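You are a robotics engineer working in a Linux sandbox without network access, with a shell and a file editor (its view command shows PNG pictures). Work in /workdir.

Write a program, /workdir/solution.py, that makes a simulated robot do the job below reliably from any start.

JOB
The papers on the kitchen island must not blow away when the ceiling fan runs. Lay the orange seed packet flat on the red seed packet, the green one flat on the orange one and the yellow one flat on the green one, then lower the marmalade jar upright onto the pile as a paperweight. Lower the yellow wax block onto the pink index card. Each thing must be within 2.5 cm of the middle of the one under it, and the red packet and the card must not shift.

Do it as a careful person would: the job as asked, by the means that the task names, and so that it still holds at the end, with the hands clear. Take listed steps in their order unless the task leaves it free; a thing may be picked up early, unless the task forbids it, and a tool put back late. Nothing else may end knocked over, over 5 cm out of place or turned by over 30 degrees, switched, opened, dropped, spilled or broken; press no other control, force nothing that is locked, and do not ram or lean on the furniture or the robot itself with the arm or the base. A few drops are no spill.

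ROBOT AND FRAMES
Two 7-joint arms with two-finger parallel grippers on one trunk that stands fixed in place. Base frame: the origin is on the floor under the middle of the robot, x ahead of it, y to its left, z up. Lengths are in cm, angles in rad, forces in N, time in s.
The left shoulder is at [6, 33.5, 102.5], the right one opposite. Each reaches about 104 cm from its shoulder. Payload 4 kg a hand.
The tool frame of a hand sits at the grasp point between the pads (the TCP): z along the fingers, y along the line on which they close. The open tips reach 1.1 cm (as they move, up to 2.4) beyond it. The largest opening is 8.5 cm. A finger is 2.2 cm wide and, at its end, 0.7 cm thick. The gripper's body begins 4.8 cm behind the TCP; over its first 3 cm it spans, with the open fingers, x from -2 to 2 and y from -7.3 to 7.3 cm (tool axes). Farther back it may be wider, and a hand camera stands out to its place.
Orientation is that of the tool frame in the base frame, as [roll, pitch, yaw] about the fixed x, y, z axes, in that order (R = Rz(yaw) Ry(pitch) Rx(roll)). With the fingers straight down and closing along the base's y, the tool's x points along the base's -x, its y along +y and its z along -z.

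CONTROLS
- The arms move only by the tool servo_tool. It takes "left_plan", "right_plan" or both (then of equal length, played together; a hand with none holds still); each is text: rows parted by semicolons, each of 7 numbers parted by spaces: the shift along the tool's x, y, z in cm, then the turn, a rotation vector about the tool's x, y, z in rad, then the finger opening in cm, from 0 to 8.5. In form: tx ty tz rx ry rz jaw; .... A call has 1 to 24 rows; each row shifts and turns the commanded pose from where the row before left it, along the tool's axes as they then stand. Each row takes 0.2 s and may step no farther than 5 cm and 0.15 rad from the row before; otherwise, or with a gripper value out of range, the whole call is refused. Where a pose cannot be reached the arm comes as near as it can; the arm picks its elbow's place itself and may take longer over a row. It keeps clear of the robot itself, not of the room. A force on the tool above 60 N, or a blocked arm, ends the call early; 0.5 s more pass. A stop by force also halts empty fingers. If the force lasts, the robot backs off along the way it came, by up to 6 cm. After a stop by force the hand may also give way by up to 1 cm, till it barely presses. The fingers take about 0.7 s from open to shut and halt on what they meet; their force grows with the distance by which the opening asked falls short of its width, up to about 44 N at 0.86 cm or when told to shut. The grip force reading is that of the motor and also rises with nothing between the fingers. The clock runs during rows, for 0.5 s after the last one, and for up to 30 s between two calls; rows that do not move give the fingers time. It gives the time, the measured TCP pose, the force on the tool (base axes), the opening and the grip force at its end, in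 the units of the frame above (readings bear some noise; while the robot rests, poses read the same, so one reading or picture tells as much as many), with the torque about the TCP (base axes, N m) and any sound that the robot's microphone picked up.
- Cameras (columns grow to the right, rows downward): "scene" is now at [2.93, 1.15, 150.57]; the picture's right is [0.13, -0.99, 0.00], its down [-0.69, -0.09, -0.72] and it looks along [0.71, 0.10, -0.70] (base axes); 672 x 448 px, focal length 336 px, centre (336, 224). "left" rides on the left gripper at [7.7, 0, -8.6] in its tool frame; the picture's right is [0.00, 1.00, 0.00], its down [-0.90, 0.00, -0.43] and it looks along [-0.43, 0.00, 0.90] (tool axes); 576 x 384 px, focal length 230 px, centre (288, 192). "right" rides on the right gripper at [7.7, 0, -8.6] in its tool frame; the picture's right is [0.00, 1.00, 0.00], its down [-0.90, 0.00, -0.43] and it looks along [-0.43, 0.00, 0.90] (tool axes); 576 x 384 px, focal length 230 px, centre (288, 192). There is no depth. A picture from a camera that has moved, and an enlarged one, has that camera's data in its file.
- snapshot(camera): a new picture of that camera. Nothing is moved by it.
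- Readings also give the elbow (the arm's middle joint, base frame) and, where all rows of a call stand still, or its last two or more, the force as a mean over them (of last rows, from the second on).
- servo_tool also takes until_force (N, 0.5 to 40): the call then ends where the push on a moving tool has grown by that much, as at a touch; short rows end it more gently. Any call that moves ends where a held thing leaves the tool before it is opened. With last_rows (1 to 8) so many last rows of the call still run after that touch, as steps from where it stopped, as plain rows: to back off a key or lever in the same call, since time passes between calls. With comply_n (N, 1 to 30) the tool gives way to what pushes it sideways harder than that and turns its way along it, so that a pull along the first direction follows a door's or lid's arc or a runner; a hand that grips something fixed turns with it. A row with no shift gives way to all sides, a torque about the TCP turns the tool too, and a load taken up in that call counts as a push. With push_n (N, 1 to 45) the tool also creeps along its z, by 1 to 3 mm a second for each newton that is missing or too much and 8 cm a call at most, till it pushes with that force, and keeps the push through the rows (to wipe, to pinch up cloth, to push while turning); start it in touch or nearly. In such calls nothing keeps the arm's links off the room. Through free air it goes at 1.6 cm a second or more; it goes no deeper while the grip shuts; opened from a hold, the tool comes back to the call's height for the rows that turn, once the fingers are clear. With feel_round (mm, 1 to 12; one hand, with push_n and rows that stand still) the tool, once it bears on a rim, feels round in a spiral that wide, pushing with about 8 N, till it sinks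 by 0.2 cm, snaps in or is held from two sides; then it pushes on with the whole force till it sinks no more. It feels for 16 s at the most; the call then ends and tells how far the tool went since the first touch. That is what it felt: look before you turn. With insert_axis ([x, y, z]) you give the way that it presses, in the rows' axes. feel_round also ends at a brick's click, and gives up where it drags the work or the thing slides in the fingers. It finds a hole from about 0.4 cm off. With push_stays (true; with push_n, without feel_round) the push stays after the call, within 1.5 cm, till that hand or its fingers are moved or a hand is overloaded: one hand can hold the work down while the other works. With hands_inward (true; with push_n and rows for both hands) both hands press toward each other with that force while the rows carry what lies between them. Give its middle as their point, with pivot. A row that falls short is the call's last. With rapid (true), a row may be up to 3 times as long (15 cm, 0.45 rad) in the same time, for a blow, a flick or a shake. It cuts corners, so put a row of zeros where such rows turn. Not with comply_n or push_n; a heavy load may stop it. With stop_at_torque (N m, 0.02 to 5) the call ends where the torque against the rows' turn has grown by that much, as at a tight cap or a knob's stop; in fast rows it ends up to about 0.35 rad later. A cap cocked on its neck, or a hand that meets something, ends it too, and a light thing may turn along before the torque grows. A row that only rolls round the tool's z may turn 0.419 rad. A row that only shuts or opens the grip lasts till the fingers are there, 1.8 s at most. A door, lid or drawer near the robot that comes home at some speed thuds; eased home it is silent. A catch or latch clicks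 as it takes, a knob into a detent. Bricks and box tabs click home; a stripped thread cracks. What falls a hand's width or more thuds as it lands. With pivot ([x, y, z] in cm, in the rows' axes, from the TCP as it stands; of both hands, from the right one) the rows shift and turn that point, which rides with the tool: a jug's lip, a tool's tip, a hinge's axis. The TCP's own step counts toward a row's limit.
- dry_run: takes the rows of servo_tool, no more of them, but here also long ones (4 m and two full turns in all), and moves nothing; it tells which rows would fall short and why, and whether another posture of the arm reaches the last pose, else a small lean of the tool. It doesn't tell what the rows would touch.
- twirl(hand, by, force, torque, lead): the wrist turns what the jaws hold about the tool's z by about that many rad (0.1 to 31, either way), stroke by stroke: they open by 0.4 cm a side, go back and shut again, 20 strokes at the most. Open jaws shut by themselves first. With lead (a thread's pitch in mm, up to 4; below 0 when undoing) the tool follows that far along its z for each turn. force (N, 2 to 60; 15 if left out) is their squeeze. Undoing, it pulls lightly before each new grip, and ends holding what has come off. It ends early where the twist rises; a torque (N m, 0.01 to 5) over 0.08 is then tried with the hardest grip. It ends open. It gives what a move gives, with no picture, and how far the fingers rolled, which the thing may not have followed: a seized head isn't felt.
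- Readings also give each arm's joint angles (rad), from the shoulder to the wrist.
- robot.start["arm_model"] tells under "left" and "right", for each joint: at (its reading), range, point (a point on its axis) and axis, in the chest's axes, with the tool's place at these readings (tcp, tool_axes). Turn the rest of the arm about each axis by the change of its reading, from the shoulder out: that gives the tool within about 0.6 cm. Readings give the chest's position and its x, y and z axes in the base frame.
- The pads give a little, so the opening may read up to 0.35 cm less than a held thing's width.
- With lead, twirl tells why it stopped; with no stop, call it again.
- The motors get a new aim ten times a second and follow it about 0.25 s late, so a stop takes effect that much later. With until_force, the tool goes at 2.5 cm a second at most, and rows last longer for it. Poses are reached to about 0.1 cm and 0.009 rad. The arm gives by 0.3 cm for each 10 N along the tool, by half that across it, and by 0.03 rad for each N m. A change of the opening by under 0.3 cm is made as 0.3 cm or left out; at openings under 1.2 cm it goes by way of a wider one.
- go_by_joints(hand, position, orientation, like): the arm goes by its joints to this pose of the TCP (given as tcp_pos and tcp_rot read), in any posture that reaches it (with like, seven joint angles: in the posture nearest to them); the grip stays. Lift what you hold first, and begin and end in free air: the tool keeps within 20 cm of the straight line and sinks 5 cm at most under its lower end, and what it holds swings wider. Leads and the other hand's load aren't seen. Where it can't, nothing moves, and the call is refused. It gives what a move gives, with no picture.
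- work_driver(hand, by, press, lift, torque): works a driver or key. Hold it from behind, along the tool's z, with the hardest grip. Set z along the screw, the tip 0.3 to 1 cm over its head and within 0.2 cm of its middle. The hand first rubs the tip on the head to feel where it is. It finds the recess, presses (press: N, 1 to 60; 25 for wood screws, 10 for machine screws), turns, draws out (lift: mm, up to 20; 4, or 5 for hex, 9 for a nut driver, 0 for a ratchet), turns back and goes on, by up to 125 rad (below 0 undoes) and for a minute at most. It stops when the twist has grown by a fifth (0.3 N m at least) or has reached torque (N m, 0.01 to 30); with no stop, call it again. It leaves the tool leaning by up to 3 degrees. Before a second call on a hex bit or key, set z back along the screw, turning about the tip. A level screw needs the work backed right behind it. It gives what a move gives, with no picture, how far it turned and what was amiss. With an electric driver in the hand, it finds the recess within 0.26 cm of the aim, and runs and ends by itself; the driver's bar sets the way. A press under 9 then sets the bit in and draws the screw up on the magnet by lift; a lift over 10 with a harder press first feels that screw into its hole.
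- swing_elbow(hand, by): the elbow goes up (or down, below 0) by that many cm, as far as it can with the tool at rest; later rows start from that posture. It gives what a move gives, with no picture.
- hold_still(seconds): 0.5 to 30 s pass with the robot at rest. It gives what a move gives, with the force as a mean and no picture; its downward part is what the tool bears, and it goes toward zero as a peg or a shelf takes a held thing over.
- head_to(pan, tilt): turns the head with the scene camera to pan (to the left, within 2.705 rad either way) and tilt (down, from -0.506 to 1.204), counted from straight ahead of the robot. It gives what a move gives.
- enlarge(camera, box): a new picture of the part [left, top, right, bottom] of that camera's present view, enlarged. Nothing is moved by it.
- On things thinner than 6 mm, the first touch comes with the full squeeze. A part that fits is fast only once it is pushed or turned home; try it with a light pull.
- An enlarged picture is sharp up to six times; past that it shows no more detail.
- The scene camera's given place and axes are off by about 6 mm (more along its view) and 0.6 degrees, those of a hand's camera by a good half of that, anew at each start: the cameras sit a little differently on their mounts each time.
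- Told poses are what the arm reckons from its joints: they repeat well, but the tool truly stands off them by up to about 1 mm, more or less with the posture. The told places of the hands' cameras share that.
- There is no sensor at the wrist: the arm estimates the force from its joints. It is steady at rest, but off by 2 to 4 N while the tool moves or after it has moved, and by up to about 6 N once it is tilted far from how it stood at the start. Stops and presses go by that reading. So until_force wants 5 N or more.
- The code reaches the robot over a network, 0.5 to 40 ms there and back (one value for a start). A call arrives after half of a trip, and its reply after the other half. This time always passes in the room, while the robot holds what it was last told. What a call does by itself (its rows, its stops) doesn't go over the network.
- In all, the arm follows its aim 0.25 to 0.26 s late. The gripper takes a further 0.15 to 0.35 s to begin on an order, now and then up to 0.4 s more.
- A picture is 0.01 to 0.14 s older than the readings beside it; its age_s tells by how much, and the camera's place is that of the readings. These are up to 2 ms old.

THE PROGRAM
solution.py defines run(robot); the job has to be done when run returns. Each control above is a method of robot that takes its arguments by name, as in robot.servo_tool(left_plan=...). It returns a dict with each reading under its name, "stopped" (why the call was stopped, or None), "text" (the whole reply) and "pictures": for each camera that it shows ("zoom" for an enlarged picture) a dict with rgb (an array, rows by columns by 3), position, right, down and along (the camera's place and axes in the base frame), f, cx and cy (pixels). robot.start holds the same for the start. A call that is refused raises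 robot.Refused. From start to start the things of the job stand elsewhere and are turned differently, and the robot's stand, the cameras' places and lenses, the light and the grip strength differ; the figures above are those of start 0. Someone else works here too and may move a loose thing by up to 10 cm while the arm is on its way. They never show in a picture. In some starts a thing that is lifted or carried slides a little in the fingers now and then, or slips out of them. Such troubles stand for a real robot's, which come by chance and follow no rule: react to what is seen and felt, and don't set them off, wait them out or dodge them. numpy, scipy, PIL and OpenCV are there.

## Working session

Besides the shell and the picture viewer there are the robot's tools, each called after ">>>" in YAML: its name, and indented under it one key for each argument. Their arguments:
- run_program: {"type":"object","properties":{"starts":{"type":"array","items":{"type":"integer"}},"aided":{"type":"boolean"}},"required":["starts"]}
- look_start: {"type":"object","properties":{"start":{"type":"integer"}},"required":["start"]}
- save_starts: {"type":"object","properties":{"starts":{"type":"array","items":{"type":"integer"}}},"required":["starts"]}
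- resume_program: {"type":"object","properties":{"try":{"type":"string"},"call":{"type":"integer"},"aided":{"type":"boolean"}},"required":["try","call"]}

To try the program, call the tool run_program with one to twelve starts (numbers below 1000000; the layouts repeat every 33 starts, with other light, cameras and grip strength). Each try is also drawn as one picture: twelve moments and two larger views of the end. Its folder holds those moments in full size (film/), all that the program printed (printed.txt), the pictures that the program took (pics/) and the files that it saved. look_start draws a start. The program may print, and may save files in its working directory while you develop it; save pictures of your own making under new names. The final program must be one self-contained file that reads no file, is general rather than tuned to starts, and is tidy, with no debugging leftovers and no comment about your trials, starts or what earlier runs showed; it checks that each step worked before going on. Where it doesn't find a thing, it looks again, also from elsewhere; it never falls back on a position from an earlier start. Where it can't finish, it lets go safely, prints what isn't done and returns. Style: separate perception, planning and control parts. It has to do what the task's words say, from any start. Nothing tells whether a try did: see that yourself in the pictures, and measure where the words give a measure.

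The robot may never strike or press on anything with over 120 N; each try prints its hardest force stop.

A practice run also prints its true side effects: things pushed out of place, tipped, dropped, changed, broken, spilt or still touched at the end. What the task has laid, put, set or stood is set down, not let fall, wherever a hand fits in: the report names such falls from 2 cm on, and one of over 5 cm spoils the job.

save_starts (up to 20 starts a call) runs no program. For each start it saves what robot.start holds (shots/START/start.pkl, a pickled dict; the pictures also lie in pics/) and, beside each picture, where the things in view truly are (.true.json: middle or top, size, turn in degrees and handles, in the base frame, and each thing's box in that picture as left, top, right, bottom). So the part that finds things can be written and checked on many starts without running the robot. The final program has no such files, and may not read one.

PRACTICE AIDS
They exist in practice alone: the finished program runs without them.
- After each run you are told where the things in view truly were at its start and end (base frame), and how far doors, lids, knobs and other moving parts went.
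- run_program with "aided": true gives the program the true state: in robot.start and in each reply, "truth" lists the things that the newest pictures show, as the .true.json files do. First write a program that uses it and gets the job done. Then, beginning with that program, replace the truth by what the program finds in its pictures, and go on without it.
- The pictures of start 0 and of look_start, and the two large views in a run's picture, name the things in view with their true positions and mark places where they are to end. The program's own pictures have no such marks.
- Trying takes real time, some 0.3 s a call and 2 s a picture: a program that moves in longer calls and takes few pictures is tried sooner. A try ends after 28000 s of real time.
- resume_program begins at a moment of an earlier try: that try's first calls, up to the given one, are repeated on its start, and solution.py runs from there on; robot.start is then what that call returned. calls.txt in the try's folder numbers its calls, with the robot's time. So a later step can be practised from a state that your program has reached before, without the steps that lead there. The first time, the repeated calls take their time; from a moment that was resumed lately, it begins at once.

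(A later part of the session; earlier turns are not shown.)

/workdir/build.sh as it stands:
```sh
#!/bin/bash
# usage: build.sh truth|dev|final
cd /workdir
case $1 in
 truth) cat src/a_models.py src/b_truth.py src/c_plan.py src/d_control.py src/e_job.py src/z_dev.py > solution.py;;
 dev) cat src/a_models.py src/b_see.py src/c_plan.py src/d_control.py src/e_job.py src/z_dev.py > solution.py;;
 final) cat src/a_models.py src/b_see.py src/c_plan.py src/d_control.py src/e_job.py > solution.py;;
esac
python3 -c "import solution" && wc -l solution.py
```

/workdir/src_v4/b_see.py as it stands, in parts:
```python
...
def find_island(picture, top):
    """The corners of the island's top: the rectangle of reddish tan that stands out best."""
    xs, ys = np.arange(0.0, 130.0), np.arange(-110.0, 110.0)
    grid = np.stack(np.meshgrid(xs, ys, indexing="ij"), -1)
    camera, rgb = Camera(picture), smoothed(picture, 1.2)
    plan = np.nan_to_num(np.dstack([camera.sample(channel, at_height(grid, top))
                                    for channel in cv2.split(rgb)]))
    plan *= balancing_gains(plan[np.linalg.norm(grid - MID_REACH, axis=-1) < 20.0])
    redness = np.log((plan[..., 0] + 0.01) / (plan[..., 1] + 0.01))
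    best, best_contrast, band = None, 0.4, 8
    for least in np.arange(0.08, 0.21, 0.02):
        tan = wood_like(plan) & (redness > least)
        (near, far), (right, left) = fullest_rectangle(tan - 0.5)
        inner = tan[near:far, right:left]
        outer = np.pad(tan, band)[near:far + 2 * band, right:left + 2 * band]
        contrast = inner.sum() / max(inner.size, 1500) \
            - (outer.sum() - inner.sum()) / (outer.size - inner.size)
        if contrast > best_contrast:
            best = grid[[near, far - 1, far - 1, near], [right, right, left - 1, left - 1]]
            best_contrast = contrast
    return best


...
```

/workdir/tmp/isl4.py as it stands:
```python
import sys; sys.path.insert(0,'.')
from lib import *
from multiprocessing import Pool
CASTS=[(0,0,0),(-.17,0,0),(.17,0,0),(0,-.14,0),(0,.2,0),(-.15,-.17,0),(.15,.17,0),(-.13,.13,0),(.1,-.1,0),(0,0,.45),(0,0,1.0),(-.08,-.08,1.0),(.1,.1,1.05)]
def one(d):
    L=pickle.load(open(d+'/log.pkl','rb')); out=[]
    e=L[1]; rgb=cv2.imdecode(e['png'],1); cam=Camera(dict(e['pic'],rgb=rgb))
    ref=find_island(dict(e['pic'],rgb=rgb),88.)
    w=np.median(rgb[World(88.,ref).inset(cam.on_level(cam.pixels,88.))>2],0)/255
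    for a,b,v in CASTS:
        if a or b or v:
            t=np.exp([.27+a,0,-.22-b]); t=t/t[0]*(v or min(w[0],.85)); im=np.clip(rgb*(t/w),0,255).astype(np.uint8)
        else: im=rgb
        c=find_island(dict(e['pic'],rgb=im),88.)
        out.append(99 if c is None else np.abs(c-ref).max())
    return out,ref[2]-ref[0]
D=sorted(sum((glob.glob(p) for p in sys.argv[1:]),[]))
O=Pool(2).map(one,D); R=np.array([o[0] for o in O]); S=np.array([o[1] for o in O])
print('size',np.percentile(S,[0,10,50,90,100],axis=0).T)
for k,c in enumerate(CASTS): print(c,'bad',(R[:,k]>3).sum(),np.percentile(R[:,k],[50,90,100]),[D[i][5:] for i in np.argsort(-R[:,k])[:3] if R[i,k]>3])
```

```bash
cd /workdir && cat src/c_plan.py
```

```text
# ======================================================================================
# Planning
# ======================================================================================

TILTS = np.radians([0, 10, 15, 20, 25, 30, 35, 40, 45, 50])
HEADINGS = np.radians(np.arange(-180, 180, 15))
LOOK_HEIGHT = 18.0  # of the TCP over the island: the hand clears the jar on the pile
CARRY_CLEARANCE = 2.2  # of a load over flat things
TALL_MARGIN, FLAT_MARGIN = 1.0, 0.3  # least room between a hand at work and other things
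PASSING_MARGIN = 1.8  # least room between a hand on its way and tall things
JAR_GRIP_DEPTH = 3.0
SLIDE_OPENING = 1.2
RUN_UP = 1.8  # of the fingertips before they meet an edge that they are to push
SAFE_FALL = 4.7  # a load is carried no higher than this unless there is no other way
SQUEEZE = {JAR: 5.0, BLOCK: 4.4, **dict.fromkeys(PACKETS, 6.8)}  # openings asked in a grip


@dataclass(eq=False)
class Goal:
    xy: np.ndarray
    z: float
    yaw: float = None  # preferred direction of the long side


@dataclass
class Move:
    """What one hand is to do; the pose is where it grips, lets go or presses."""
    side: str
    pose: np.ndarray
    cost: float
    path: list = None
    level: float = None  # on which the fingertips are to work


def over(value, limit):
    """By how much a value exceeds a limit, or zero."""
    return np.maximum(value - limit, 0)


def cheapest_first(costs):
    """The indices of the finite costs, in rising order of cost."""
    return [k for k in np.argsort(costs) if np.isfinite(costs[k])]


def strain(side, poses):
    """Cost of poses to the arm: zero where they are easy, infinite out of reach."""
    span, joints = arm_posture(side, poses)
    azimuth, pitch, roll = (np.abs(joints[..., k]) for k in (0, 5, 6))
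    reached = (span < 72.4) & (span > 26.0) & (azimuth < 2.0) & (pitch < 1.95) & (roll < 2.6)
    cost = 0.3 * over(span, 68.5) + 0.2 * over(30.0, span) + 1.5 * over(roll, 1.5) \
        + 2.0 * over(0.45, pitch)
    return np.where(reached, cost, np.inf)


def room(world, poses, opening, load=None):
    """For each pose, the least room that the hand and its load have from tall and flat things.

    Things count as columns, so what is free at a pose is free straight above it too.
    """
    points = poses[:, None, :3] + hand_points(opening) @ tool_axes(poses).swapaxes(1, 2)
    if load:
        points = np.concatenate([points, load.underside(poses)], 1)
    tall, flat = np.full(len(poses), np.inf), np.full(len(poses), np.inf)
    for thing in world.others(load and load.name):
        near = np.linalg.norm(poses[:, :2] - thing.xy, axis=1) < 28.0
        low = (points[..., 2] < thing.top + (0.05 if thing.flat else 3.0)) & near[:, None]
        gaps = thing.gap(points[low])
        if not thing.flat:
            rise = points[low][:, 2] - thing.top
            gaps = np.where(rise > 0, np.hypot(over(gaps, 0), rise), gaps)
        np.minimum.at(flat if thing.flat else tall, np.nonzero(low)[0], gaps)
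    return tall, flat


def pose_costs(world, side, poses, lift, opening=WIDE_OPEN):
    """Cost of working at poses that the hand enters and leaves from `lift` straight above."""
    cost = np.maximum(strain(side, poses), strain(side, raised(poses, lift)))
    reached = np.isfinite(cost)
    tall, flat = room(world, poses[reached], opening)
    crowding = 0.8 * over(3.0, tall) + 4.0 * over(0.9, flat)
    cost[reached] += np.where((tall >= TALL_MARGIN) & (flat >= FLAT_MARGIN), crowding, np.inf)
    return cost


def facing(side, xy, headings):
    """Headings, by whole turns, nearest to the direction from the shoulder."""
    offset = xy - shoulder_of(side)[:2]
    azimuth = np.arctan2(offset[1], offset[0])
    return azimuth + wrap(headings - azimuth)


def hover_over(thing, pose):
    """The pose straight above at which the open hand is clear of a thing."""
    return raised(pose, thing.top + tip_drop(WIDE_OPEN, pose[TILT]) + 1.9 - pose[Z])


def headroom(name):
    """How far a hand must be able to rise from where it takes or leaves a thing."""
    return {JAR: JAR_GRIP_DEPTH + 4.0, BLOCK: 4.0}.get(name, 3.2)


def grip_ways(world, thing):
    """Rows of heading, offsets along and across it, the level to grip at, and cost."""
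    halves = thing.yaw + np.array([0, np.pi])
    if thing.name == JAR:
        return [(heading, 0, 0, thing.top - JAR_GRIP_DEPTH, 0) for heading in HEADINGS]
    if thing.name == BLOCK:  # a skew grip turns the block into the jaws
        return [(heading + skew, along, 0, thing.z + 0.5, 7 * abs(skew) + 0.5 * abs(along))
                for heading in halves for skew in np.radians([0, -8, 8, -16, 16])
                for along in (0, -1.5, 1.5)]
    ways = [(heading, along, across, world.top, 0.3 * abs(along) + 3 * abs(across))
            for heading in halves for along in (0, -1, 1, -2, 2, -3, 3, -4, 4, -4.8, 4.8)
            for across in (0, -0.2, 0.2)]
    bearers = [other for other in world.others(thing.name) if abs(other.top - thing.z) < 0.05]
    return ways + [  # on top of another thing it can also be pinched where that bears it
        (heading, along, 0, thing.z, cost + 1.5) for heading, along, across, _, cost in ways
        if across == 0 and any(other.gap(thing.xy + turned([along, 0], heading)) < -0.3
                               for other in bearers)]


def grips(world, thing, side):
    """The ways in which one hand can take a thing, cheapest first."""
    heading, along, across, level, cost, tilt = np.array(
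        [(*way, tilt) for way in grip_ways(world, thing) for tilt in TILTS]).T
    tips = np.where(level > world.top, tip_drop(thing.size[1], tilt), tip_drop(WIDE_OPEN, tilt))
    above = 0.0 if thing.name == JAR else tips + 0.1
    poses = np.column_stack([thing.xy + turned(np.column_stack([along, across]), heading),
                             level + above, facing(side, thing.xy, heading), tilt])
    rest = world.without(thing.name)
    cost = cost + 2.0 * tilt + 4.0 * over(tilt, 0.6)
    cost += pose_costs(rest, side, poses, headroom(thing.name))
    if thing.flat and thing.z > world.top:  # the closing fingers must not catch what is under it
        cost[room(rest, poses, thing.size[1])[1] < FLAT_MARGIN] = np.inf
    return [Move(side, poses[k], cost[k], level=level[k]) for k in cheapest_first(cost)]


def length_cost(path):
    """Cost of a path's length and turns alone."""
    legs = np.diff(path, axis=0)
    shifts, turns = np.linalg.norm(legs[:, :3], axis=1), np.linalg.norm(legs[:, 3:], axis=1)
    return np.maximum(0.01 * shifts, 0.12 * turns).sum()


def path_cost(world, side, path, opening, load=None):
    """Cost of a path, infinite where it is out of reach or comes too near to a thing."""
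    poses = subdivide(path, 1.5, 0.12)
    if np.isinf(strain(side, poses[1:])).any():
        return np.inf
    tall, flat = room(world, poses, opening, load)
    margin = min(PASSING_MARGIN, tall[0] - 0.2, max(tall[-1] - 0.2, 0.1))  # the ends may be tighter
    if tall.min() < margin or flat[1:].min(initial=np.inf) < 0:
        return np.inf
    cost = length_cost(path) + 0.3 * over(3.0, tall.min())
    if load:  # a load travels over the island and, where it can, over nothing else
        middles = poses[:, :2] + turned(load.offset, poses[:, HEADING])
        inset = world.inset(middles)
        if inset.min() < min(4.0, inset[0] - 0.3, inset[-1] - 0.3):
            return np.inf
        gaps = [thing.gap(middles) for thing in world.others(load.name)]
        cost += 0.06 * (np.min(gaps, 0) < 4.5).sum()
    return cost


def carry_path(world, side, start, end, load):
    """The cheapest way for a load between two poses: straight, round things, or over them."""
    line = (end - start)[:2]
    aside = np.append(turned(line, np.pi / 2) / max(np.linalg.norm(line), 1e-6), [0, 0, 0])
    bends = [[]] + [[(share, swerve) for share in shares]
                    for swerve in (6, -6, 12, -12, 18, -18, 26, -26)
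                    for shares in ((0.5,), (0.15,), (0.85,), (0.0, 1.0))]
    others = world.others(load.name)
    lowest = max((thing.top for thing in others if thing.flat), default=world.top) + CARRY_CLEARANCE
    for level in [lowest, *sorted(thing.top + 2.0 for thing in others if not thing.flat)]:
        a, b = (raised(pose, level + load.drop - pose[Z]) for pose in (start, end))
        paths = [[a, *(a + share * (b - a) + swerve * aside for share, swerve in bend), b]
                 for bend in bends]
        best, least = None, np.inf
        for path in sorted(paths, key=length_cost):
            if length_cost(path) < least:
                cost = path_cost(world, side, path, WIDE_OPEN, load)
                best, least = (path, cost) if cost < least else (best, least)
        if best:
            return best, least + 3.0 * (level > lowest) + 9.0 * (level > world.top + SAFE_FALL)
    return None, np.inf


def carry_legs(world, load, path):
    """A path in short legs, the shortest where a load that slid down would push something."""
    poses = subdivide(path, 1.0, 0.1)[1:]
    gaps = np.min([other.gap(load.underside(poses)).min(1) for other in world.others(load.name)], 0)
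    return np.split(poses, [k for k in range(1, len(poses)) if k % 3 == 0 or gaps[k] < 0.5])


def releases(world, side, start, load, goal):
    """The poses from which the load, held as it is, can be set on the goal, cheapest first."""
    headings = np.append(HEADINGS, start[HEADING])
    if goal.yaw is not None:
        headings = np.append(headings, goal.yaw - load.turn + np.array([0, np.pi]))
    headings = facing(side, goal.xy, headings)
    places = at_height(goal.xy - turned(load.offset, headings), goal.z + load.drop)
    poses = np.column_stack([places, headings, np.full(len(headings), start[TILT])])
    cost = 0.3 * np.abs(headings - start[HEADING])
    if goal.yaw is not None:
        cost += 0.9 * np.sqrt(np.abs(wrap(headings + load.turn - goal.yaw, np.pi)))
    cost += pose_costs(world.without(load.name), side, raised(poses, 0.2), headroom(load.name))
    for other in world.others(load.name):  # the load should not come to lie over a neighbour
        if other.gap(goal.xy) > 0:
            penalty = 3.0 if other.name == CARD else np.inf
            cost += np.where(other.gap(load.underside(poses)).min(1) < 0.3, penalty, 0)
    return [Move(side, poses[k], cost[k]) for k in cheapest_first(cost)]


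def delivery(world, side, start, load, goal):
    """The release and the carrying path for a load, or None."""
    for release in releases(world, side, start, load, goal)[:4]:
        path, cost = carry_path(world, side, start, release.pose, load)
        if path:
            return replace(release, path=path, cost=release.cost + cost)
    return None


def visible_share(pose, load, thing):
    """The share of a thing's outline that a hand's camera sees past the fingers and the load."""
    axes, held = tool_axes(pose), load.thing_at(pose)
    eye = pose[:3] + axes @ HAND_CAMERA
    rays = at_height(thing.footprint(), thing.top) - eye
    x, y, z = (rays @ axes).T
    visible = (np.abs(np.arctan2(x, z) + 0.2) < 0.4) & (np.abs(y) < np.hypot(x, z))
    for level in np.linspace(held.z, held.top, 4):
        visible &= held.gap(eye + rays * (level - eye[2]) / rays[:, 2:]) > 0.7
    return visible.mean()


def vantage(world, start, load, release, base):
    """A carrying path that ends near the release, where the base shows past the load, or None."""
    side, arrival, options = release.side, release.path[-1], []
    inset = min(4.0, world.inset(base.xy) - 0.5)
    for distance, direction in [(0, 0), *product((4.0, 6.0, 8.0, 10.0), HEADINGS[::2])]:
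        pose = shifted(arrival, turned([distance, 0], arrival[HEADING] + direction))
        share = visible_share(pose, load, base)
        if share < 0.36 or world.inset(load.thing_at(pose).xy) < inset:
            continue
        cost = 0.1 * np.linalg.norm((pose - start)[:2]) + 0.2 * distance + 8.0 * over(0.55, share)
        if distance:
            tall = room(world, pose[None], WIDE_OPEN, load)[0][0]
            cost += strain(side, pose) + over(3.0, tall) if tall > PASSING_MARGIN else np.inf
            cost += path_cost(world, side, [pose, arrival], WIDE_OPEN, load)
        if np.isfinite(cost):
            options.append((cost, pose))
    for _, pose in sorted(options, key=lambda option: option[0])[:4]:
        path, cost = carry_path(world, side, start, pose, load)
        if cost < release.cost + 5.0:
            return path
    return None


def transfer(world, name, goal, bias=lambda move: 0.0):
    """The best grip from which the same hand can also set the thing on the goal, or None."""
    thing = world.things[name]
    candidates = [replace(grip, cost=grip.cost + bias(grip))
                  for side in SIDES for grip in grips(world, thing, side)]
    best, tried = None, Counter()
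    for grip in sorted(candidates, key=lambda move: move.cost):
        if best and best.cost < grip.cost + 0.5:
            break
        load, lean = Load.of(thing, grip.pose), (grip.side, grip.pose[TILT])
        nearest = releases(world, grip.side, grip.pose, load, goal)[:1] if tried[lean] < 2 else []
        if nearest and (best is None or grip.cost + nearest[0].cost + 0.5 < best.cost):
            tried[lean] += 1
            release = delivery(world, grip.side, grip.pose, load, goal)
            if release and (best is None or grip.cost + release.cost < best.cost):
                best = replace(grip, cost=grip.cost + release.cost)
    return best


def shifting_strokes(world, thing, shift):
    """The best stroke of each hand's shut fingertips that shifts a thing.

    On the bare island the thing is pressed on and drawn along. That would also drag anything that
    lies under it, so there it is pushed by its edge.
    """
    heading, tilt = np.array(list(product(HEADINGS, TILTS))).T
    spot, level, stroke, cost = thing.xy, thing.top, shift, 2.0 * tilt
    if thing.z > world.top:
        way = shift / np.linalg.norm(shift)
        edge = (thing.size[:2] / 2 / np.abs(turned(way, -thing.yaw)).clip(1e-6)).min()
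        spot = thing.xy - (edge + RUN_UP + SLIDE_OPENING) * way
        level, stroke = thing.z, shift + RUN_UP * way
        cost[tilt * (turned([1, 0], heading) @ way) > 0.05] = np.inf  # the tips would ride up on it
    places = at_height(np.tile(spot, (len(tilt), 1)), level + tip_drop(SLIDE_OPENING, tilt))
    for side in SIDES:
        starts = np.column_stack([places, facing(side, spot, heading), tilt])
        ends = shifted(starts, stroke)
        costs = cost + pose_costs(world, side, raised(starts, 0.1), 3.0, SLIDE_OPENING) \
            + pose_costs(world.without(thing.name), side, raised(ends, 0.1), 3.0, SLIDE_OPENING)
        best = np.argmin(costs)
        yield Move(side, starts[best], costs[best], [ends[best]], level)


def slide(world, name):
    """A stroke that slides a thing to where it is easier to take, or None."""
    thing, rest = world.things[name], world.without(name)
    rim = thing.footprint()
    gaps = [(other, min(other.gap(rim).min() - 0.1, 1.0)) for other in world.others(name)]
    for length in (2.0, 3.5, 5.0, 7.5, 10.0, 13.0):
        options = []
        for angle in np.arange(12) * np.pi / 6:
            shift = turned([length, 0], thing.yaw + angle)
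            moved = replace(thing, xy=thing.xy + shift)
            moved.z = rest.level_under(moved)
            swept = rim + np.linspace(0, 1, 12)[:, None, None] * shift
            if world.inset(moved.xy) < min(4.0, world.inset(thing.xy)) \
                    or any(other.gap(swept).min() < least for other, least in gaps):
                continue
            ease = min((grip.cost for side in SIDES for grip in grips(world, moved, side)[:1]),
                       default=np.inf)
            if thing.z > world.top:  # getting it down onto the island is progress by itself
                ease = min(ease, 2.0 if moved.z == world.top else np.inf) + abs(np.sin(2 * angle))
            if np.isfinite(ease):
                options += [replace(stroke, cost=stroke.cost + ease)
                            for stroke in shifting_strokes(world, thing, shift)]
        best = min(options, key=lambda move: move.cost, default=None)
        if best and best.cost < 2.0 + length:
            return best
    return None


def free_spots(world, name, near):
    """Goals on the bare island with room round them, best first."""
    spots = world.places(3.0)
    spots = spots[world.inset(spots) > 7.0]
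    radius = np.hypot(*SIZES[name][:2]) / 2 if name != JAR else SIZES[name][0] / 2
    cost = 0.03 * np.linalg.norm(spots - near, axis=1)
    for other in world.others(name):
        gap = other.gap(spots) - radius - (10.0 if other.lost else 0.0)
        cost += np.where(gap > 1.5, 0.2 * over(7.0, gap), np.inf)
    goals = []
    for k in cheapest_first(cost):
        if all(np.linalg.norm(spots[k] - goal.xy) > 7.0 for goal in goals):
            goals.append(Goal(spots[k], world.top, None if name == JAR else 0.0))
    return goals[:6]


def detour(world, name, goal, movable, worth):
    """A thing and a free spot for it that bring a transfer's cost under `worth`, or None.

    That is a thing in the way, or the thing itself, to be gripped anew there.
    """
    def cheap(move):
        return move is not None and move.cost < worth

    best, least = None, np.inf
    for other in (world.things[other] for other in (*movable, name)):
        if other.name != name and not cheap(transfer(world.without(other.name), name, goal)):
            continue
        for spot in free_spots(world, other.name, other.xy if other.name != name else goal.xy):
            first = transfer(world, other.name, spot)
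            after = world.with_thing(replace(other, xy=spot.xy, z=spot.z, yaw=0.0))
            second = transfer(after, name, goal) if cheap(first) else None
            if cheap(second) and first.cost + second.cost < least:
                best, least = (other.name, spot), first.cost + second.cost
            if least < 5.0:
                return best
    return best


def look_pose(world, side, xy):
    """A pose clear over all things from which the hand's camera sees a place and round it."""
    offset = xy - shoulder_of(side)[:2]
    distance, heading = np.linalg.norm(offset), np.arctan2(offset[1], offset[0])
    tilt = np.interp(distance, [35, 70], [0, np.radians(25)])
    radius = np.clip(distance - np.interp(distance, [35, 70], [1, 9]), 30, 75)
    place = shoulder_of(side)[:2] + turned([radius, 0], heading)
    return np.array([*place, world.top + LOOK_HEIGHT, heading, tilt])


def park_pose(world, side):
    sign = SIDES[side]
    return np.array([24.0, 66.0 * sign, world.top + 24.0, sign, 0.0])


def free_path(world, side, start, end, opening):
    """A way for the empty hand, straight or through poses over its ends, or None."""
    def above(pose):
        heights = [z for z in world.top + np.array([7.0, 11.0, 15.5]) if z > pose[Z]]
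        return [[]] + [[pose + [0, 0, z - pose[Z], 0, lean]]
                       for z in heights for lean in np.radians([0, 10, 20])]

    paths = [[start, *first, *last, end] for first in above(start) for last in above(end)]
    for path in sorted(paths, key=lambda p: (len(p), len(subdivide(p, 1.0, 0.04)))):
        if np.isfinite(path_cost(world, side, path, opening)):
            return path[1:]
    return None
```

```bash
cd /workdir && cat src/d_control.py; sed -n 85,125p src/b_see.py
```

```text
# ======================================================================================
# Control
# ======================================================================================

TOUCH_FORCE = 6.0


class Setback(Exception):
    """A step did not work; it is worth looking and trying again."""


class Impasse(Exception):
    """The job cannot be finished."""


class Link:
    """The robot, with its latest readings."""

    def __init__(self, robot):
        self.robot = robot
        self.readings = dict(robot.start)

    def call(self, control, **arguments):
        try:
            reply = getattr(self.robot, control)(**arguments)
        except self.robot.Refused as refusal:
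            raise Setback(f"{control} was refused: {refusal}") from refusal
        self.readings.update(reply)
        return reply

    def picture(self, camera, box=None):
        if box is None:
            return self.call("snapshot", camera=camera)["pictures"][camera]
        return self.call("enlarge", camera=camera, box=[int(v) for v in box])["pictures"]["zoom"]


class Arm:
    """One arm, moved between poses in the base frame."""

    def __init__(self, link, side):
        self.link, self.side = link, side
        self.opening = WIDE_OPEN
        self.pose = self.measured_pose(0.0)

    @property
    def width(self):
        return self.link.readings[f"{self.side}_width"]

    @property
    def holding(self):
        return self.width > self.opening + 0.3

    def measured_frame(self):
        readings = self.link.readings
        return (np.array(readings[f"{self.side}_tcp_pos"], float),
                Rotation.from_euler("xyz", readings[f"{self.side}_tcp_rot"]).as_matrix())

    def measured_pose(self, near_heading):
        position, axes = self.measured_frame()
        heading = near_heading + wrap(np.arctan2(axes[0, 1], -axes[1, 1]) - near_heading)
        return np.array([*position, heading, np.arcsin(axes[2, 0])])

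    def is_at(self, pose, distance=0.5, angle=0.05):
        error = pose - self.pose
        return np.linalg.norm(error[:3]) < distance and np.abs(error[3:]).max() < angle

    def _plan(self, poses):
        """Arguments for the rows that lead through the poses."""
        axes = tool_axes(poses)
        shifts = np.einsum("kji,kj->ki", axes[:-1], np.diff(poses[:, :3], axis=0))
        turns = Rotation.from_matrix(axes[:-1].swapaxes(1, 2) @ axes[1:]).as_rotvec()
        rows = (" ".join(f"{v:.5f}" for v in (*shift, *turn, self.opening))
                for shift, turn in zip(shifts, turns))
        return {f"{self.side}_plan": "; ".join(rows)}

    def _play(self, poses, **options):
        """Run through the poses, the first being the present one. Returns why it stopped early."""
        for first in range(0, len(poses) - 1, 24):
            part = poses[first:first + 25]
            stopped = self.link.call("servo_tool", **self._plan(part), **options)["stopped"]
            self.pose = part[-1].copy()
            measured = self.measured_pose(part[len(part) // 2, HEADING])
            if stopped or not (self.is_at(measured, 1.0, 0.05) or np.allclose(part, self.pose)):
                if not np.allclose(part[0, 3:], part[-1, 3:]):
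                    self.pose[3:] = measured[3:]
                self.pose[:3] = measured[:3]
                return stopped or "out of reach"
        return None

    def can_follow(self, path):
        poses = subdivide([self.pose, *path], 20.0, 1.0)[:25]
        return "fall short" not in self.link.call("dry_run", **self._plan(poses))["text"]

    def glide(self, path, speed, settle=0):
        """Move along a path at `speed` cm/s, then rest some rows. Returns why it stopped early."""
        poses = subdivide([self.pose, *path], 0.2 * speed, min(0.13, 0.007 * speed))
        return self._play(np.vstack([poses, *[poses[-1]] * settle]))

    def follow(self, path, speed=20.0, settle=0):
        stopped = self.glide(path, speed, settle)
        if stopped:
            raise Setback(f"the {self.side} arm did not get there: {stopped}")

    def jump(self, pose):
        """Go by the joints to a pose high over everything, ending with the elbow on top."""
        orientation = Rotation.from_matrix(tool_axes(pose)).as_euler("xyz")
        reply = self.link.call("go_by_joints", hand=self.side, position=pose[:3].tolist(),
                               orientation=orientation.tolist(),
                               like=arm_posture(self.side, pose)[1].tolist())
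        self.pose = pose.copy()
        if reply["stopped"] or not self.is_at(self.measured_pose(pose[HEADING]), 0.8, 0.05):
            self.pose = self.measured_pose(pose[HEADING])
            raise Setback(f"the {self.side} arm did not get there: {reply['stopped']}")

    def feel_down(self, lowest, step=0.15):
        """Sink to the TCP height `lowest`. Returns whether something was touched on the way.

        The force reading wanders, so a stop counts only once another push gets no farther, and a
        touch too light for a stop shows in that the hand stays behind its aim.
        """
        while True:
            start = self.pose[Z]
            poses = subdivide([self.pose, raised(self.pose, min(lowest - start, 0))], step, 1.0)
            if not self._play(poses, until_force=TOUCH_FORCE):
                break
            if self.pose[Z] > start - 0.25:
                return True
        held_up = self.measured_pose(self.pose[HEADING])[Z] - self.pose[Z]
        if held_up < 0.22:
            return False
        self.glide([raised(self.pose, held_up)], speed=2.0, settle=1)
        return True

    def set_jaws(self, opening):
        self.opening = opening
        self._play(np.tile(self.pose, (6, 1)))
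        if len(pixels) > 2:
            cv2.fillConvexPoly(mask, cv2.convexHull(pixels.round().astype(np.int32)), 1)
        return cv2.dilate(mask, disc(3)) > 0


class View(Camera):
    """A picture with its colours balanced on the island's wood."""

    def __init__(self, picture, world, doubt):
        super().__init__(picture)
        self.doubt = doubt
        rgb = smoothed(picture, 0.7)
        inside = world.inset(self.on_level(self.pixels[::4, ::4], world.top)) > 2.0
        overexposed = ramp(rgb[..., 0], 0.965, 0.015)
        rgb *= balancing_gains(rgb[::4, ::4][inside])
        self.hue, self.saturation, self.value = hue_saturation_value(rgb)
        # Where the red channel is cut off, the true hue lies between the read one and a redder one.
        redder = rgb.copy()
        redder[..., 0] = np.maximum(1.16 * rgb[..., 1:].max(2), np.maximum(rgb[..., 0], BRIGHT_RED))
        self.hue_leeway = overexposed * wrap(hue_saturation_value(redder)[0] - self.hue, 360)
        grey = (self.saturation < 0.12) & (self.value < 0.8) & (overexposed == 0)
        drab = (grey | (self.value < 0.3)).astype(np.uint8)
        drab = cv2.morphologyEx(drab, cv2.MORPH_CLOSE, disc(2))
        self.hand = cv2.morphologyEx(drab, cv2.MORPH_OPEN, np.ones((7, 7), np.uint8))
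        self.shade = np.where(cv2.dilate(self.hand, disc(3)), np.nan, rgb.mean(2) + 0.05)

    def error_at(self, thing):
        """How far off a place read from this picture may be, at a thing."""
        sight = at_height(thing.xy, thing.top) - self.eye
        return self.doubt * (sight @ sight) / -sight[2]

    def evidence(self, name, others):
        """How much each pixel has a thing's colour, from 0 to 1; NaN where it cannot be told."""
        hue, spread, saturation, chroma = PAINTS[name]
        miss = wrap(hue - self.hue, 360)
        if name != RED:
            miss -= np.clip(miss, np.minimum(self.hue_leeway, 0), np.maximum(self.hue_leeway, 0))
        paint = np.minimum.reduce([ramp(-np.abs(miss), -spread, 2.5),
                                   ramp(self.saturation, saturation, 0.04),
                                   ramp(self.saturation * self.value, chroma, 0.04)])
        paint = cv2.morphologyEx(paint, cv2.MORPH_CLOSE, disc(3))  # fills the printed lines
```

```bash
cd /workdir && cat src/e_job.py
```

```text
# ======================================================================================
# The job
# ======================================================================================

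GOOD_OFFSET = 2.0  # of the 2.5 allowed; the rest is for the error of measuring
WORST_OFFSET = 2.35  # at which a step that was already passed is done again
FINE = 0.55  # doubt under which a thing's place is known well enough to work near it
FAIR = 0.85  # the same for the jar on the pile, where only part of its lid may stand out
EASY = 9.0  # cost of a transfer above which it pays to make room first
ATTEMPTS = 45


class Job:
    def __init__(self, robot):
        self.link = Link(robot)
        self.arms = {side: Arm(self.link, side) for side in SIDES}
        self.world = World()
        self.eyes = Eyes(self.link, self.world)
        self.load, self.carrier, self.grip_width = None, None, None
        self.done = {}  # the name of each thing that is in place, and of what it lies on
        self.failed_grips = []
        self.misses = 0  # grips in a row that did not get hold of anything
        self.doubted = set()  # bases that were searched for because they did not show past a load

    # ---- Getting about

    def travel(self, arm, pose, settle=0):
        """Take an empty hand to a pose among the things."""
        path = free_path(self.world, arm.side, arm.pose, pose, arm.opening)
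        if path is None:
            height = self.world.top + 14.0
            path = [*(raised(end, over(height, end[Z])) for end in (arm.pose, pose)), pose]
        arm.follow(path, settle=settle)

    def soar(self, arm, pose):
        """Take an empty hand to a pose high over all things."""
        if arm.pose[Z] < self.world.top + LOOK_HEIGHT - 1.0:
            self.travel(arm, look_pose(self.world, arm.side, arm.pose[:2]))
        if arm.is_at(pose, 1.5, 0.06):
            return
        if not arm.is_at(pose, 12.0, 0.4):
            with suppress(Setback):
                return arm.jump(pose)
        arm.follow([pose])

    def parked(self, side):
        return self.arms[side].is_at(park_pose(self.world, side), 4.0, 0.2)

    def park(self, keep=None):
        for side, arm in self.arms.items():
            if side != keep and not self.parked(side):
                self.soar(arm, park_pose(self.world, side))

    def sides_for(self, xy):
        """The hands to look at a place with: the nearer first, unless the other is out and near."""
        def effort(side):
            distance = np.linalg.norm(xy - shoulder_of(side)[:2])
            return 0.1 * distance + over(distance, 80.0) + 3.0 * self.parked(side)
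        return sorted(SIDES, key=effort)

    # ---- Looking

    def look(self, arm):
        """Bring the world up to date from a hand's camera. Returns the names of the things seen."""
        seen = self.eyes.look(arm, self.load and self.load.name)
        things = self.world.things
        for name, base in reversed(self.done.items()):
            if things[base].lost and not things[name].lost:  # it is hidden under what lies on it
                things[base] = replace(things[base], xy=things[name].xy, doubt=things[name].doubt)
                self.world.settle(self.load and self.load.name)
        return seen

    def look_over(self, xy, side=None):
        """Look down on a place. A hand's camera is first calibrated against the bare island."""
        side = side or self.sides_for(xy)[0]
        self.park(keep=side)
        middle = self.world.corners.mean(0)
        for spot in (middle, middle + [0, 12.0], middle - [0, 12.0], middle + [8.0, 0]):
            if not self.eyes.calibrated(side):
                self.soar(self.arms[side], look_pose(self.world, side, spot))
                self.look(self.arms[side])
        self.soar(self.arms[side], look_pose(self.world, side, xy))
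        return self.look(self.arms[side])

    def crowns_pile(self, name):
        """Whether a thing is the jar on a pile, where its lid stands out only from the side."""
        return name == JAR and self.world.things[name].z > self.world.top + 0.5

    def well_known(self, name):
        things = self.world.things
        return name in things and things[name].doubt < (FAIR if self.crowns_pile(name) else FINE)

    def viewpoint(self, name, side, aside):
        """The place `aside` cm from a thing, across a hand's reach, toward the island's middle."""
        xy = self.world.things[name].xy
        ahead = xy - shoulder_of(side)[:2]
        across = turned(ahead, np.pi / 2) / np.linalg.norm(ahead)
        return xy + aside * max(across, -across, key=lambda way: self.world.inset(xy + 10.0 * way))

    def measure(self, name, side=None):
        """Look at a thing from over it and from beside it.

        Returns whether it was seen well, or turned out to be covered by what was set on it.
        """
        if name not in self.world.things:
            return False
        side = side or self.sides_for(self.world.things[name].xy)[0]
        for aside in (14.0, -14.0, 0.0) if self.crowns_pile(name) else (0.0, 12.0, -12.0):
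            for _ in range(2):  # once more if it shows, but badly: it may have moved off the aim
                if name not in self.look_over(self.viewpoint(name, side, aside), side):
                    break
                if self.well_known(name):
                    return True
            if name in self.done.values() and self.world.lying_on(name):
                return True
        return False

    def search_for(self, name):
        """Look for a thing with the head, then with either hand all over the island."""
        self.park()
        self.eyes.survey([name])
        if name in self.world.things and not self.world.things[name].lost:
            if any(self.measure(name, side) for side in self.sides_for(self.world.things[name].xy)):
                return True
        low, high = self.world.corners.min(0), self.world.corners.max(0)
        return any(name in self.look_over(low + (high - low) * [ahead, across])
                   and (self.well_known(name) or self.measure(name))
                   for across, ahead in product((0.85, 0.5, 0.15), (0.3, 0.75)))

    def inspect(self, name, side=None):
        """Measure a thing, and search for it if need be. With a hand given, the other is parked."""
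        if not (self.measure(name, side) or self.search_for(name)):
            raise Impasse(f"the {name} is not to be found")
        if side:
            self.park(keep=side)

    def unsure(self):
        """The uncovered things whose place is not known well."""
        return [name for name in SIZES if not self.well_known(name)
                and not (name in self.world.things and self.world.lying_on(name))]

    def locate_all(self):
        for name in SIZES:
            if name in self.unsure():
                self.inspect(name)

    def feel_top(self):
        """Measure the island's height by touching a bare spot."""
        tilt = np.radians(15)
        for spot in free_spots(self.world, JAR, self.world.things[ORANGE].xy):
            side = self.sides_for(spot.xy)[0]
            pose = np.array([*spot.xy, self.world.top + tip_drop(WIDE_OPEN, tilt),
                             look_pose(self.world, side, spot.xy)[HEADING], tilt])
            if pose_costs(self.world, side, pose[None], 4.0)[0] > 1.0:
                continue
            self.look_over(spot.xy, side)
            if np.isinf(pose_costs(self.world, side, pose[None], 4.0)[0]):
                continue
            arm = self.arms[side]
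            self.travel(arm, raised(pose, 2.0))
            if arm.feel_down(pose[Z] - 3.0):
                self.world.top += arm.pose[Z] - pose[Z]
                self.world.settle()
            arm.follow([raised(arm.pose, 2.5)], speed=8.0)
            return

    # ---- Taking

    def goal(self, name, target):
        """Where a thing is to go. The target is a goal or the name of the thing to set it on."""
        if isinstance(target, Goal):
            return target
        base = self.world.things[target]
        return Goal(base.xy, base.top, None if name == JAR else base.yaw)

    def bias(self, grip):
        """Extra cost of a grip: for leaving the present pose, or because it did not work before."""
        change = np.abs(grip.pose - self.arms[grip.side].pose)
        cost = 0.0 if change[:2].max() < 0.6 and change[3:].max() < 0.06 else 0.4
        for other in self.failed_grips:
            change = np.abs(grip.pose - other.pose)
            if other.side == grip.side and change[:3].max() < 1.5 and change[3:].max() < 0.1:
                cost += 3.0
        return cost + 0.5 * self.parked(grip.side)

    def line_up(self, name, target):
        """Bring a hand just over a thing, following it by sight. Returns the grip to be made."""
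        watcher = None
        for _ in range(8):
            thing, goal = self.world.things[name], self.goal(name, target)
            grip = transfer(self.world, name, goal, self.bias)
            if grip is None:
                raise Setback(f"there is no free grip on the {name}")
            arm, hover = self.arms[grip.side], hover_over(thing, grip.pose)
            if watcher is not arm:
                self.inspect(name, grip.side)
                watcher = arm
            elif not arm.is_at(hover, 0.7, 0.06):
                self.travel(arm, hover, settle=2)
                if name not in self.look(arm):
                    watcher = None
            else:
                load = Load.of(thing, grip.pose)
                release = delivery(self.world, grip.side, grip.pose, load, goal)
                if arm.can_follow([grip.pose, *release.path, release.pose]):
                    return grip
                self.failed_grips.append(grip)
            if self.unsure():
                self.locate_all()
                watcher = None
        raise Setback(f"the hand could not be lined up with the {name}")

    def reach_down(self, arm, thing, grip):
        """Lower the open fingers round a thing. Returns whether they got there."""
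        if not thing.flat:
            return not arm.feel_down(grip.pose[Z], step=0.4) or arm.pose[Z] < grip.pose[Z] + 0.4
        tips = tip_drop(WIDE_OPEN, grip.pose[TILT])
        arm.feel_down(self.world.top + tips - 0.5)
        height = arm.pose[Z] - tips
        if height > grip.level + 0.7:
            return False
        if grip.level > self.world.top:  # up again, to shut just over what bears the thing
            floors = [self.world.top] + [other.top for other in self.world.others(thing.name)]
            floor = min(floors, key=lambda top: abs(top - height))
            growth = tip_drop(thing.size[1], grip.pose[TILT]) - tips
            arm.follow([raised(arm.pose, grip.level - floor + growth + 0.08)], speed=2.0, settle=1)
        return True

    def take(self, name, grip):
        """Grip a thing from the pose over it, and make sure that it is held."""
        arm, thing = self.arms[grip.side], self.world.things[name]
        arm.follow([hover_over(thing, grip.pose)], speed=5.0, settle=1)
        if self.reach_down(arm, thing, grip):
            arm.set_jaws(SQUEEZE[name])
        if not arm.holding:
            self.failed_grips.append(grip)
            self.misses += 1
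            self.let_go(arm, thing)
            raise Setback(f"the fingers did not get hold of the {name}")
        load = Load.of(thing, arm.measured_pose(arm.pose[HEADING]))
        self.load = replace(load, offset=load.offset * [1, 0], turn=0.0)
        self.carrier, self.grip_width, self.misses = arm, arm.width, 0

    # ---- Carrying and setting down

    def load_has_slid(self):
        return self.carrier.width < self.grip_width - 0.35

    def load_is_over_something(self):
        rim = self.load.thing_at(self.carrier.pose).footprint()
        return any(other.gap(rim).min() < (10.0 if other.lost else 0.3)
                   for other in self.world.others(self.load.name))

    def check_load(self):
        """Make sure that the load is still held, and look. Returns the names of the things seen."""
        arm, name = self.carrier, self.load.name
        if not arm.holding:
            raise Setback(f"the {name} slipped out of the fingers")
        if self.load_has_slid():  # find its underside by touch
            level = self.world.level_under(self.load.thing_at(arm.pose))
            arm.feel_down(level + self.load.drop, step=0.2)
            self.load, self.grip_width = replace(self.load, drop=arm.pose[Z] - level), arm.width
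            if not self.load_is_over_something():
                raise Setback(f"the {name} slid down in the fingers")
            arm.follow([raised(arm.pose, CARRY_CLEARANCE)], speed=5.0, settle=1)
        self.world.things[name] = self.load.thing_at(arm.pose)
        seen = self.look(arm)
        if name in seen and name != JAR:  # the fingers hide too much of the jar's lid
            measured = Load.of(self.world.things[name], arm.measured_pose(arm.pose[HEADING]))
            self.load = replace(measured, drop=self.load.drop)
        return seen

    def carry(self, path):
        """Take the load along a path, up to where it is felt to slide, and check on it there."""
        arm, name = self.carrier, self.load.name
        for leg in carry_legs(self.world, self.load, [arm.pose, *path]) if name == JAR else [path]:
            stopped = arm.glide(leg, speed=12.0, settle=1)
            if self.load_has_slid():
                break
            if stopped:
                raise Setback(f"the {name} did not get there: {stopped}")
        return self.check_load()

    def plan_delivery(self, target):
        arm, name = self.carrier, self.load.name
        release = delivery(self.world, arm.side, arm.pose, self.load, self.goal(name, target))
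        if release is None:
            raise Setback(f"there is no free way for the {name}")
        return release

    def sight_base(self, base):
        """Carry the load to just short of its base and make sure that this is still there."""
        for _ in range(2):
            path = vantage(self.world, self.carrier.pose, self.load, self.plan_delivery(base),
                           self.world.things[base])
            if path is None or base in self.carry(path):
                return
            if self.carrier.is_at(path[-1]):
                break
        if base not in self.doubted:
            self.doubted.add(base)
            self.world.things[base].doubt = np.inf

    def deliver(self, target):
        """Bring the load over its target, following that by sight, and set it down."""
        arm, name = self.carrier, self.load.name
        self.carry([raised(arm.pose, CARRY_CLEARANCE)])
        if not isinstance(target, Goal):
            self.sight_base(target)
        for _ in range(6):
            for other in self.world.others(name):
                if other.lost and other.name in (target, JAR):
                    raise Setback(f"the {other.name} is not to be seen where it was")
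            if not all(self.in_place(*step) for step in self.done.items()):
                raise Setback("something that was in place has moved")
            miss = self.goal(name, target).xy - self.load.thing_at(arm.pose).xy
            if np.linalg.norm(miss) < 1.0:
                arm.follow([shifted(arm.pose, miss)], speed=5.0, settle=1)
                self.set_down()
                return
            self.carry(self.plan_delivery(target).path)
        raise Setback(f"the {name} could not be brought to its place")

    def put_aside(self):
        """Get rid of the load: where it is if the island is bare there, or else at a free spot."""
        arm = self.carrier
        with suppress(Setback):
            if arm.holding and self.load_is_over_something():
                releases = (delivery(self.world, arm.side, arm.pose, self.load, spot)
                            for spot in free_spots(self.world, self.load.name, arm.pose[:2]))
                release = min(filter(None, releases), key=lambda move: move.cost, default=None)
                if release:
                    self.carry(release.path)
        self.set_down()

    def set_down(self):
        """Lower the load until it is borne, and let go."""
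        arm, thing = self.carrier, self.load.thing_at(self.carrier.pose)
        if arm.holding:
            lowest = self.world.level_under(thing) + self.load.drop - (0.8 if thing.flat else 2.0)
            if arm.feel_down(lowest, step=0.2) and thing.flat:
                arm.glide([raised(arm.pose, 0.12)], speed=2.0)  # lest the tips drag what is below
        self.load = self.carrier = None
        self.world.lay(thing)
        self.let_go(arm, self.world.things[thing.name])

    def let_go(self, arm, thing):
        """Open the fingers and draw them up clear of a thing, which then wants measuring."""
        thing.doubt = 1.0
        if arm.opening < WIDE_OPEN:
            arm.set_jaws(WIDE_OPEN)
        clear = hover_over(thing, arm.pose)
        if clear[Z] > arm.pose[Z]:
            arm.follow([clear], speed=7.0)

    def move(self, name, target):
        self.take(name, self.line_up(name, target))
        self.deliver(target)

    def slide(self, name, stroke):
        """Slide a thing with the shut fingertips to where it can be taken."""
        arm, start = self.arms[stroke.side], self.world.things[name].xy
        self.inspect(name, stroke.side)
        self.travel(arm, hover_over(self.world.things[name], stroke.pose), settle=2)
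        self.look(arm)
        thing = self.world.things[name]
        if thing.lost or np.linalg.norm(thing.xy - start) > 1.0:
            raise Setback(f"the {name} is no longer where it was")
        arm.follow([raised(stroke.pose, 2.0)], speed=5.0)
        arm.set_jaws(SLIDE_OPENING)
        touched = arm.feel_down(stroke.pose[Z] - 0.6)
        pressing = stroke.level > thing.z
        if touched or not pressing:
            shift = (stroke.path[0] - stroke.pose)[:2]
            if pressing:
                pose, thing.xy = raised(arm.pose, -0.15), start + shift
            else:
                pose = raised(arm.pose, 0.2) if touched else raised(stroke.pose, 0.15)
                thing.xy = start + shift * (1 - RUN_UP / np.linalg.norm(shift))
            arm.follow([pose], speed=2.0, settle=1)
            arm.glide([shifted(pose, shift)], speed=3.0, settle=1)
        arm.glide([raised(arm.pose, 2.5)], speed=5.0)
        self.misses = 0
        self.world.lay(thing)
        self.let_go(arm, self.world.things[name])

    # ---- The steps

    def in_place(self, name, base):
        thing, under = self.world.things[name], self.world.things[base]
        limit = WORST_OFFSET if name in self.done else GOOD_OFFSET
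        return np.linalg.norm(thing.xy - under.xy) < limit and abs(thing.z - under.top) < 0.1

    def clear_away(self, name):
        """Move a thing to a free spot, or at least slide it to where it can be taken."""
        for spot in free_spots(self.world, name, self.world.things[name].xy):
            if transfer(self.world, name, spot):
                return self.move(name, spot)
        return self.loosen(name)

    def loosen(self, name):
        """Slide a thing that cannot be taken as it lies."""
        stroke = slide(self.world, name) if name != JAR else None
        if stroke is None:
            raise Impasse(f"there is no way to take the {name}")
        self.slide(name, stroke)

    def advance(self, name, base):
        """Set a thing on its base or, where that is too hard as things lie, make it easier."""
        for cover in self.world.lying_on(name) + self.world.lying_on(base):
            if cover.name != name:
                return self.clear_away(cover.name)
        goal = self.goal(name, base)
        grip = transfer(self.world, name, goal)
        if grip is None or grip.cost > EASY:
            movable = [other for other, _ in STEPS if other != name and other not in self.done]
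            aside = detour(self.world, name, goal, movable, grip.cost - 1.0 if grip else np.inf)
            if aside:
                return self.move(*aside)
        if grip is None or (self.misses > 1 and name != JAR and slide(self.world, name)):
            return self.loosen(name)
        return self.move(name, base)

    def persist(self, action):
        """Repeat an action until it reports success, with empty hands at the start of each go."""
        for _ in range(ATTEMPTS):
            try:
                if self.load:
                    self.put_aside()
                if action():
                    return
            except Setback as setback:
                print(f"Setback: {setback}")
        raise Impasse("too many setbacks")

    def prepare(self):
        """Find the island and all the things on it."""
        self.park()
        if self.world.corners is None and not self.eyes.map_island():
            raise Impasse("the island is not to be found")
        self.eyes.survey(self.unsure())
        self.locate_all()
        self.feel_top()
        return True

    def proceed(self):
        """Check the steps in their order and work on the first that does not hold.

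        Returns whether they all hold.
        """
        self.locate_all()
        for name, base in reversed(self.done.items()):
            if not self.in_place(name, base):  # was it moved alone, or with what lay under it?
                self.look_over(self.world.things[base].xy)
                self.locate_all()
        done = {}
        for name, base in STEPS:
            if not self.in_place(name, base):
                self.done = done
                self.advance(name, base)
                return False
            done[name] = base
        self.done = done
        return True

    def work(self):
        self.persist(self.prepare)
        self.persist(self.proceed)
        self.world.things[JAR].doubt = 1.0  # a last look at the pile
        self.persist(self.proceed)

    def withdraw(self):
        """Put down whatever is still held and take both hands away."""
        with suppress(Setback):
            if self.load:
                self.put_aside()
        with suppress(Setback):
            self.park()


def run(robot):
    job = Job(robot)
    try:
        job.work()
    except Impasse as impasse:
        print(f"Giving up: {impasse}")
    finally:
        job.withdraw()
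    for name, base in STEPS:
        if name not in job.done or not job.in_place(name, base):
            print(f"Not done: the {name} is not on the {base}")
```

View /workdir/tmp/m.png

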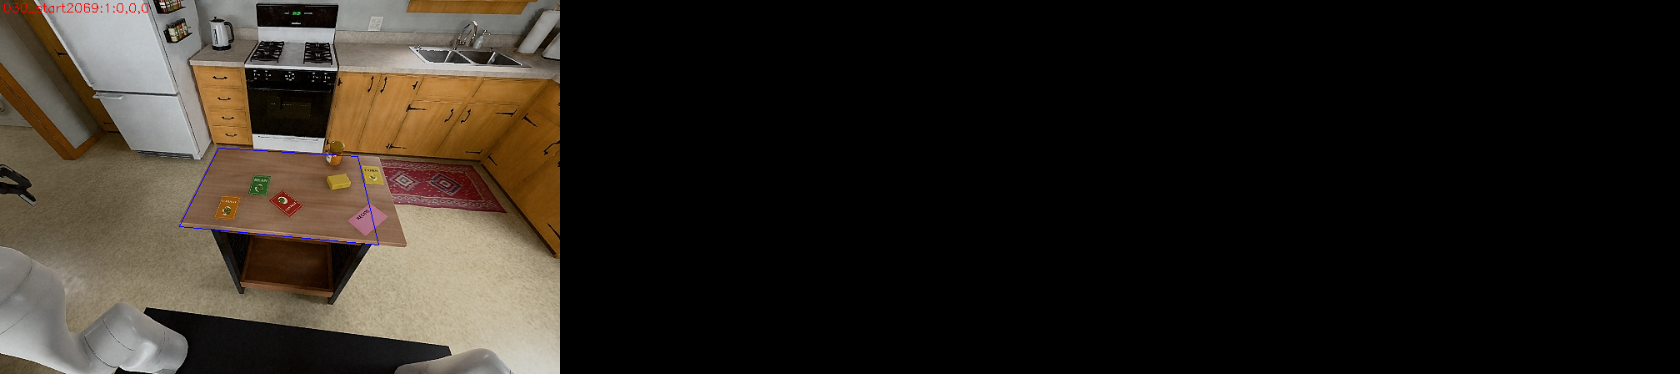

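```bash
cd /workdir && OMP_NUM_THREADS=1 timeout 280 python3 tmp/isl4.py 'runs/02[023]*' 'runs/030*'; sed -i 's/fullest_rectangle(tan - 0.5)/fullest_rectangle(tan - 0.35)/' src/b_see.py && ./build.sh dev && OMP_NUM_THREADS=1 timeout 280 python3 tmp/isl4.py 'runs/02[023]*' 'runs/030*'
```

```text
size [[44. 44. 45. 46. 47.]
 [66. 74. 75. 77. 78.]]
(0, 0, 0) bad 0 [0. 0. 0.] []
(-0.17, 0, 0) bad 0 [0. 0. 1.] []
(0.17, 0, 0) bad 0 [0. 0. 1.] []
(0, -0.14, 0) bad 0 [0. 0. 1.] []
(0, 0.2, 0) bad 0 [0. 0. 1.] []
(-0.15, -0.17, 0) bad 0 [0. 1. 1.] []
(0.15, 0.17, 0) bad 0 [0. 0. 1.] []
(-0.13, 0.13, 0) bad 0 [0. 0. 1.] []
(0.1, -0.1, 0) bad 0 [0. 0. 1.] []
(0, 0, 0.45) bad 0 [0. 0. 1.] []
(0, 0, 1.0) bad 4 [ 0.   1.3 23. ] ['022_start215', '022_start213', '023_start221']
(-0.08, -0.08, 1.0) bad 4 [ 0.   1.3 23. ] ['022_start215', '022_start213', '023_start221']
(0.1, 0.1, 1.05) bad 10 [ 1.  10.5 23. ] ['022_start215', '022_start213', '020_start229']
1785 solution.py
size [[44.  44.  45.  46.3 49. ]
 [74.  74.  76.  77.  78. ]]
(0, 0, 0) bad 0 [0. 0. 0.] []
(-0.17, 0, 0) bad 0 [0. 0. 1.] []
(0.17, 0, 0) bad 0 [0. 0. 1.] []
(0, -0.14, 0) bad 0 [0. 0. 1.] []
(0, 0.2, 0) bad 0 [0. 0. 1.] []
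(-0.15, -0.17, 0) bad 0 [0. 1. 1.] []
(0.15, 0.17, 0) bad 0 [0. 0. 1.] []
(-0.13, 0.13, 0) bad 0 [0. 0. 1.] []
(0.1, -0.1, 0) bad 0 [0. 0. 1.] []
(0, 0, 0.45) bad 0 [0. 0. 1.] []
(0, 0, 1.0) bad 4 [ 1.  1. 15.] ['022_start213', '030_start2069', '022_start215']
(-0.08, -0.08, 1.0) bad 3 [ 0.5  1.  15. ] ['022_start213', '030_start2069', '022_start215']
(0.1, 0.1, 1.05) bad 8 [ 1.   7.8 41. ] ['023_start219', '022_start215', '022_start213']
```

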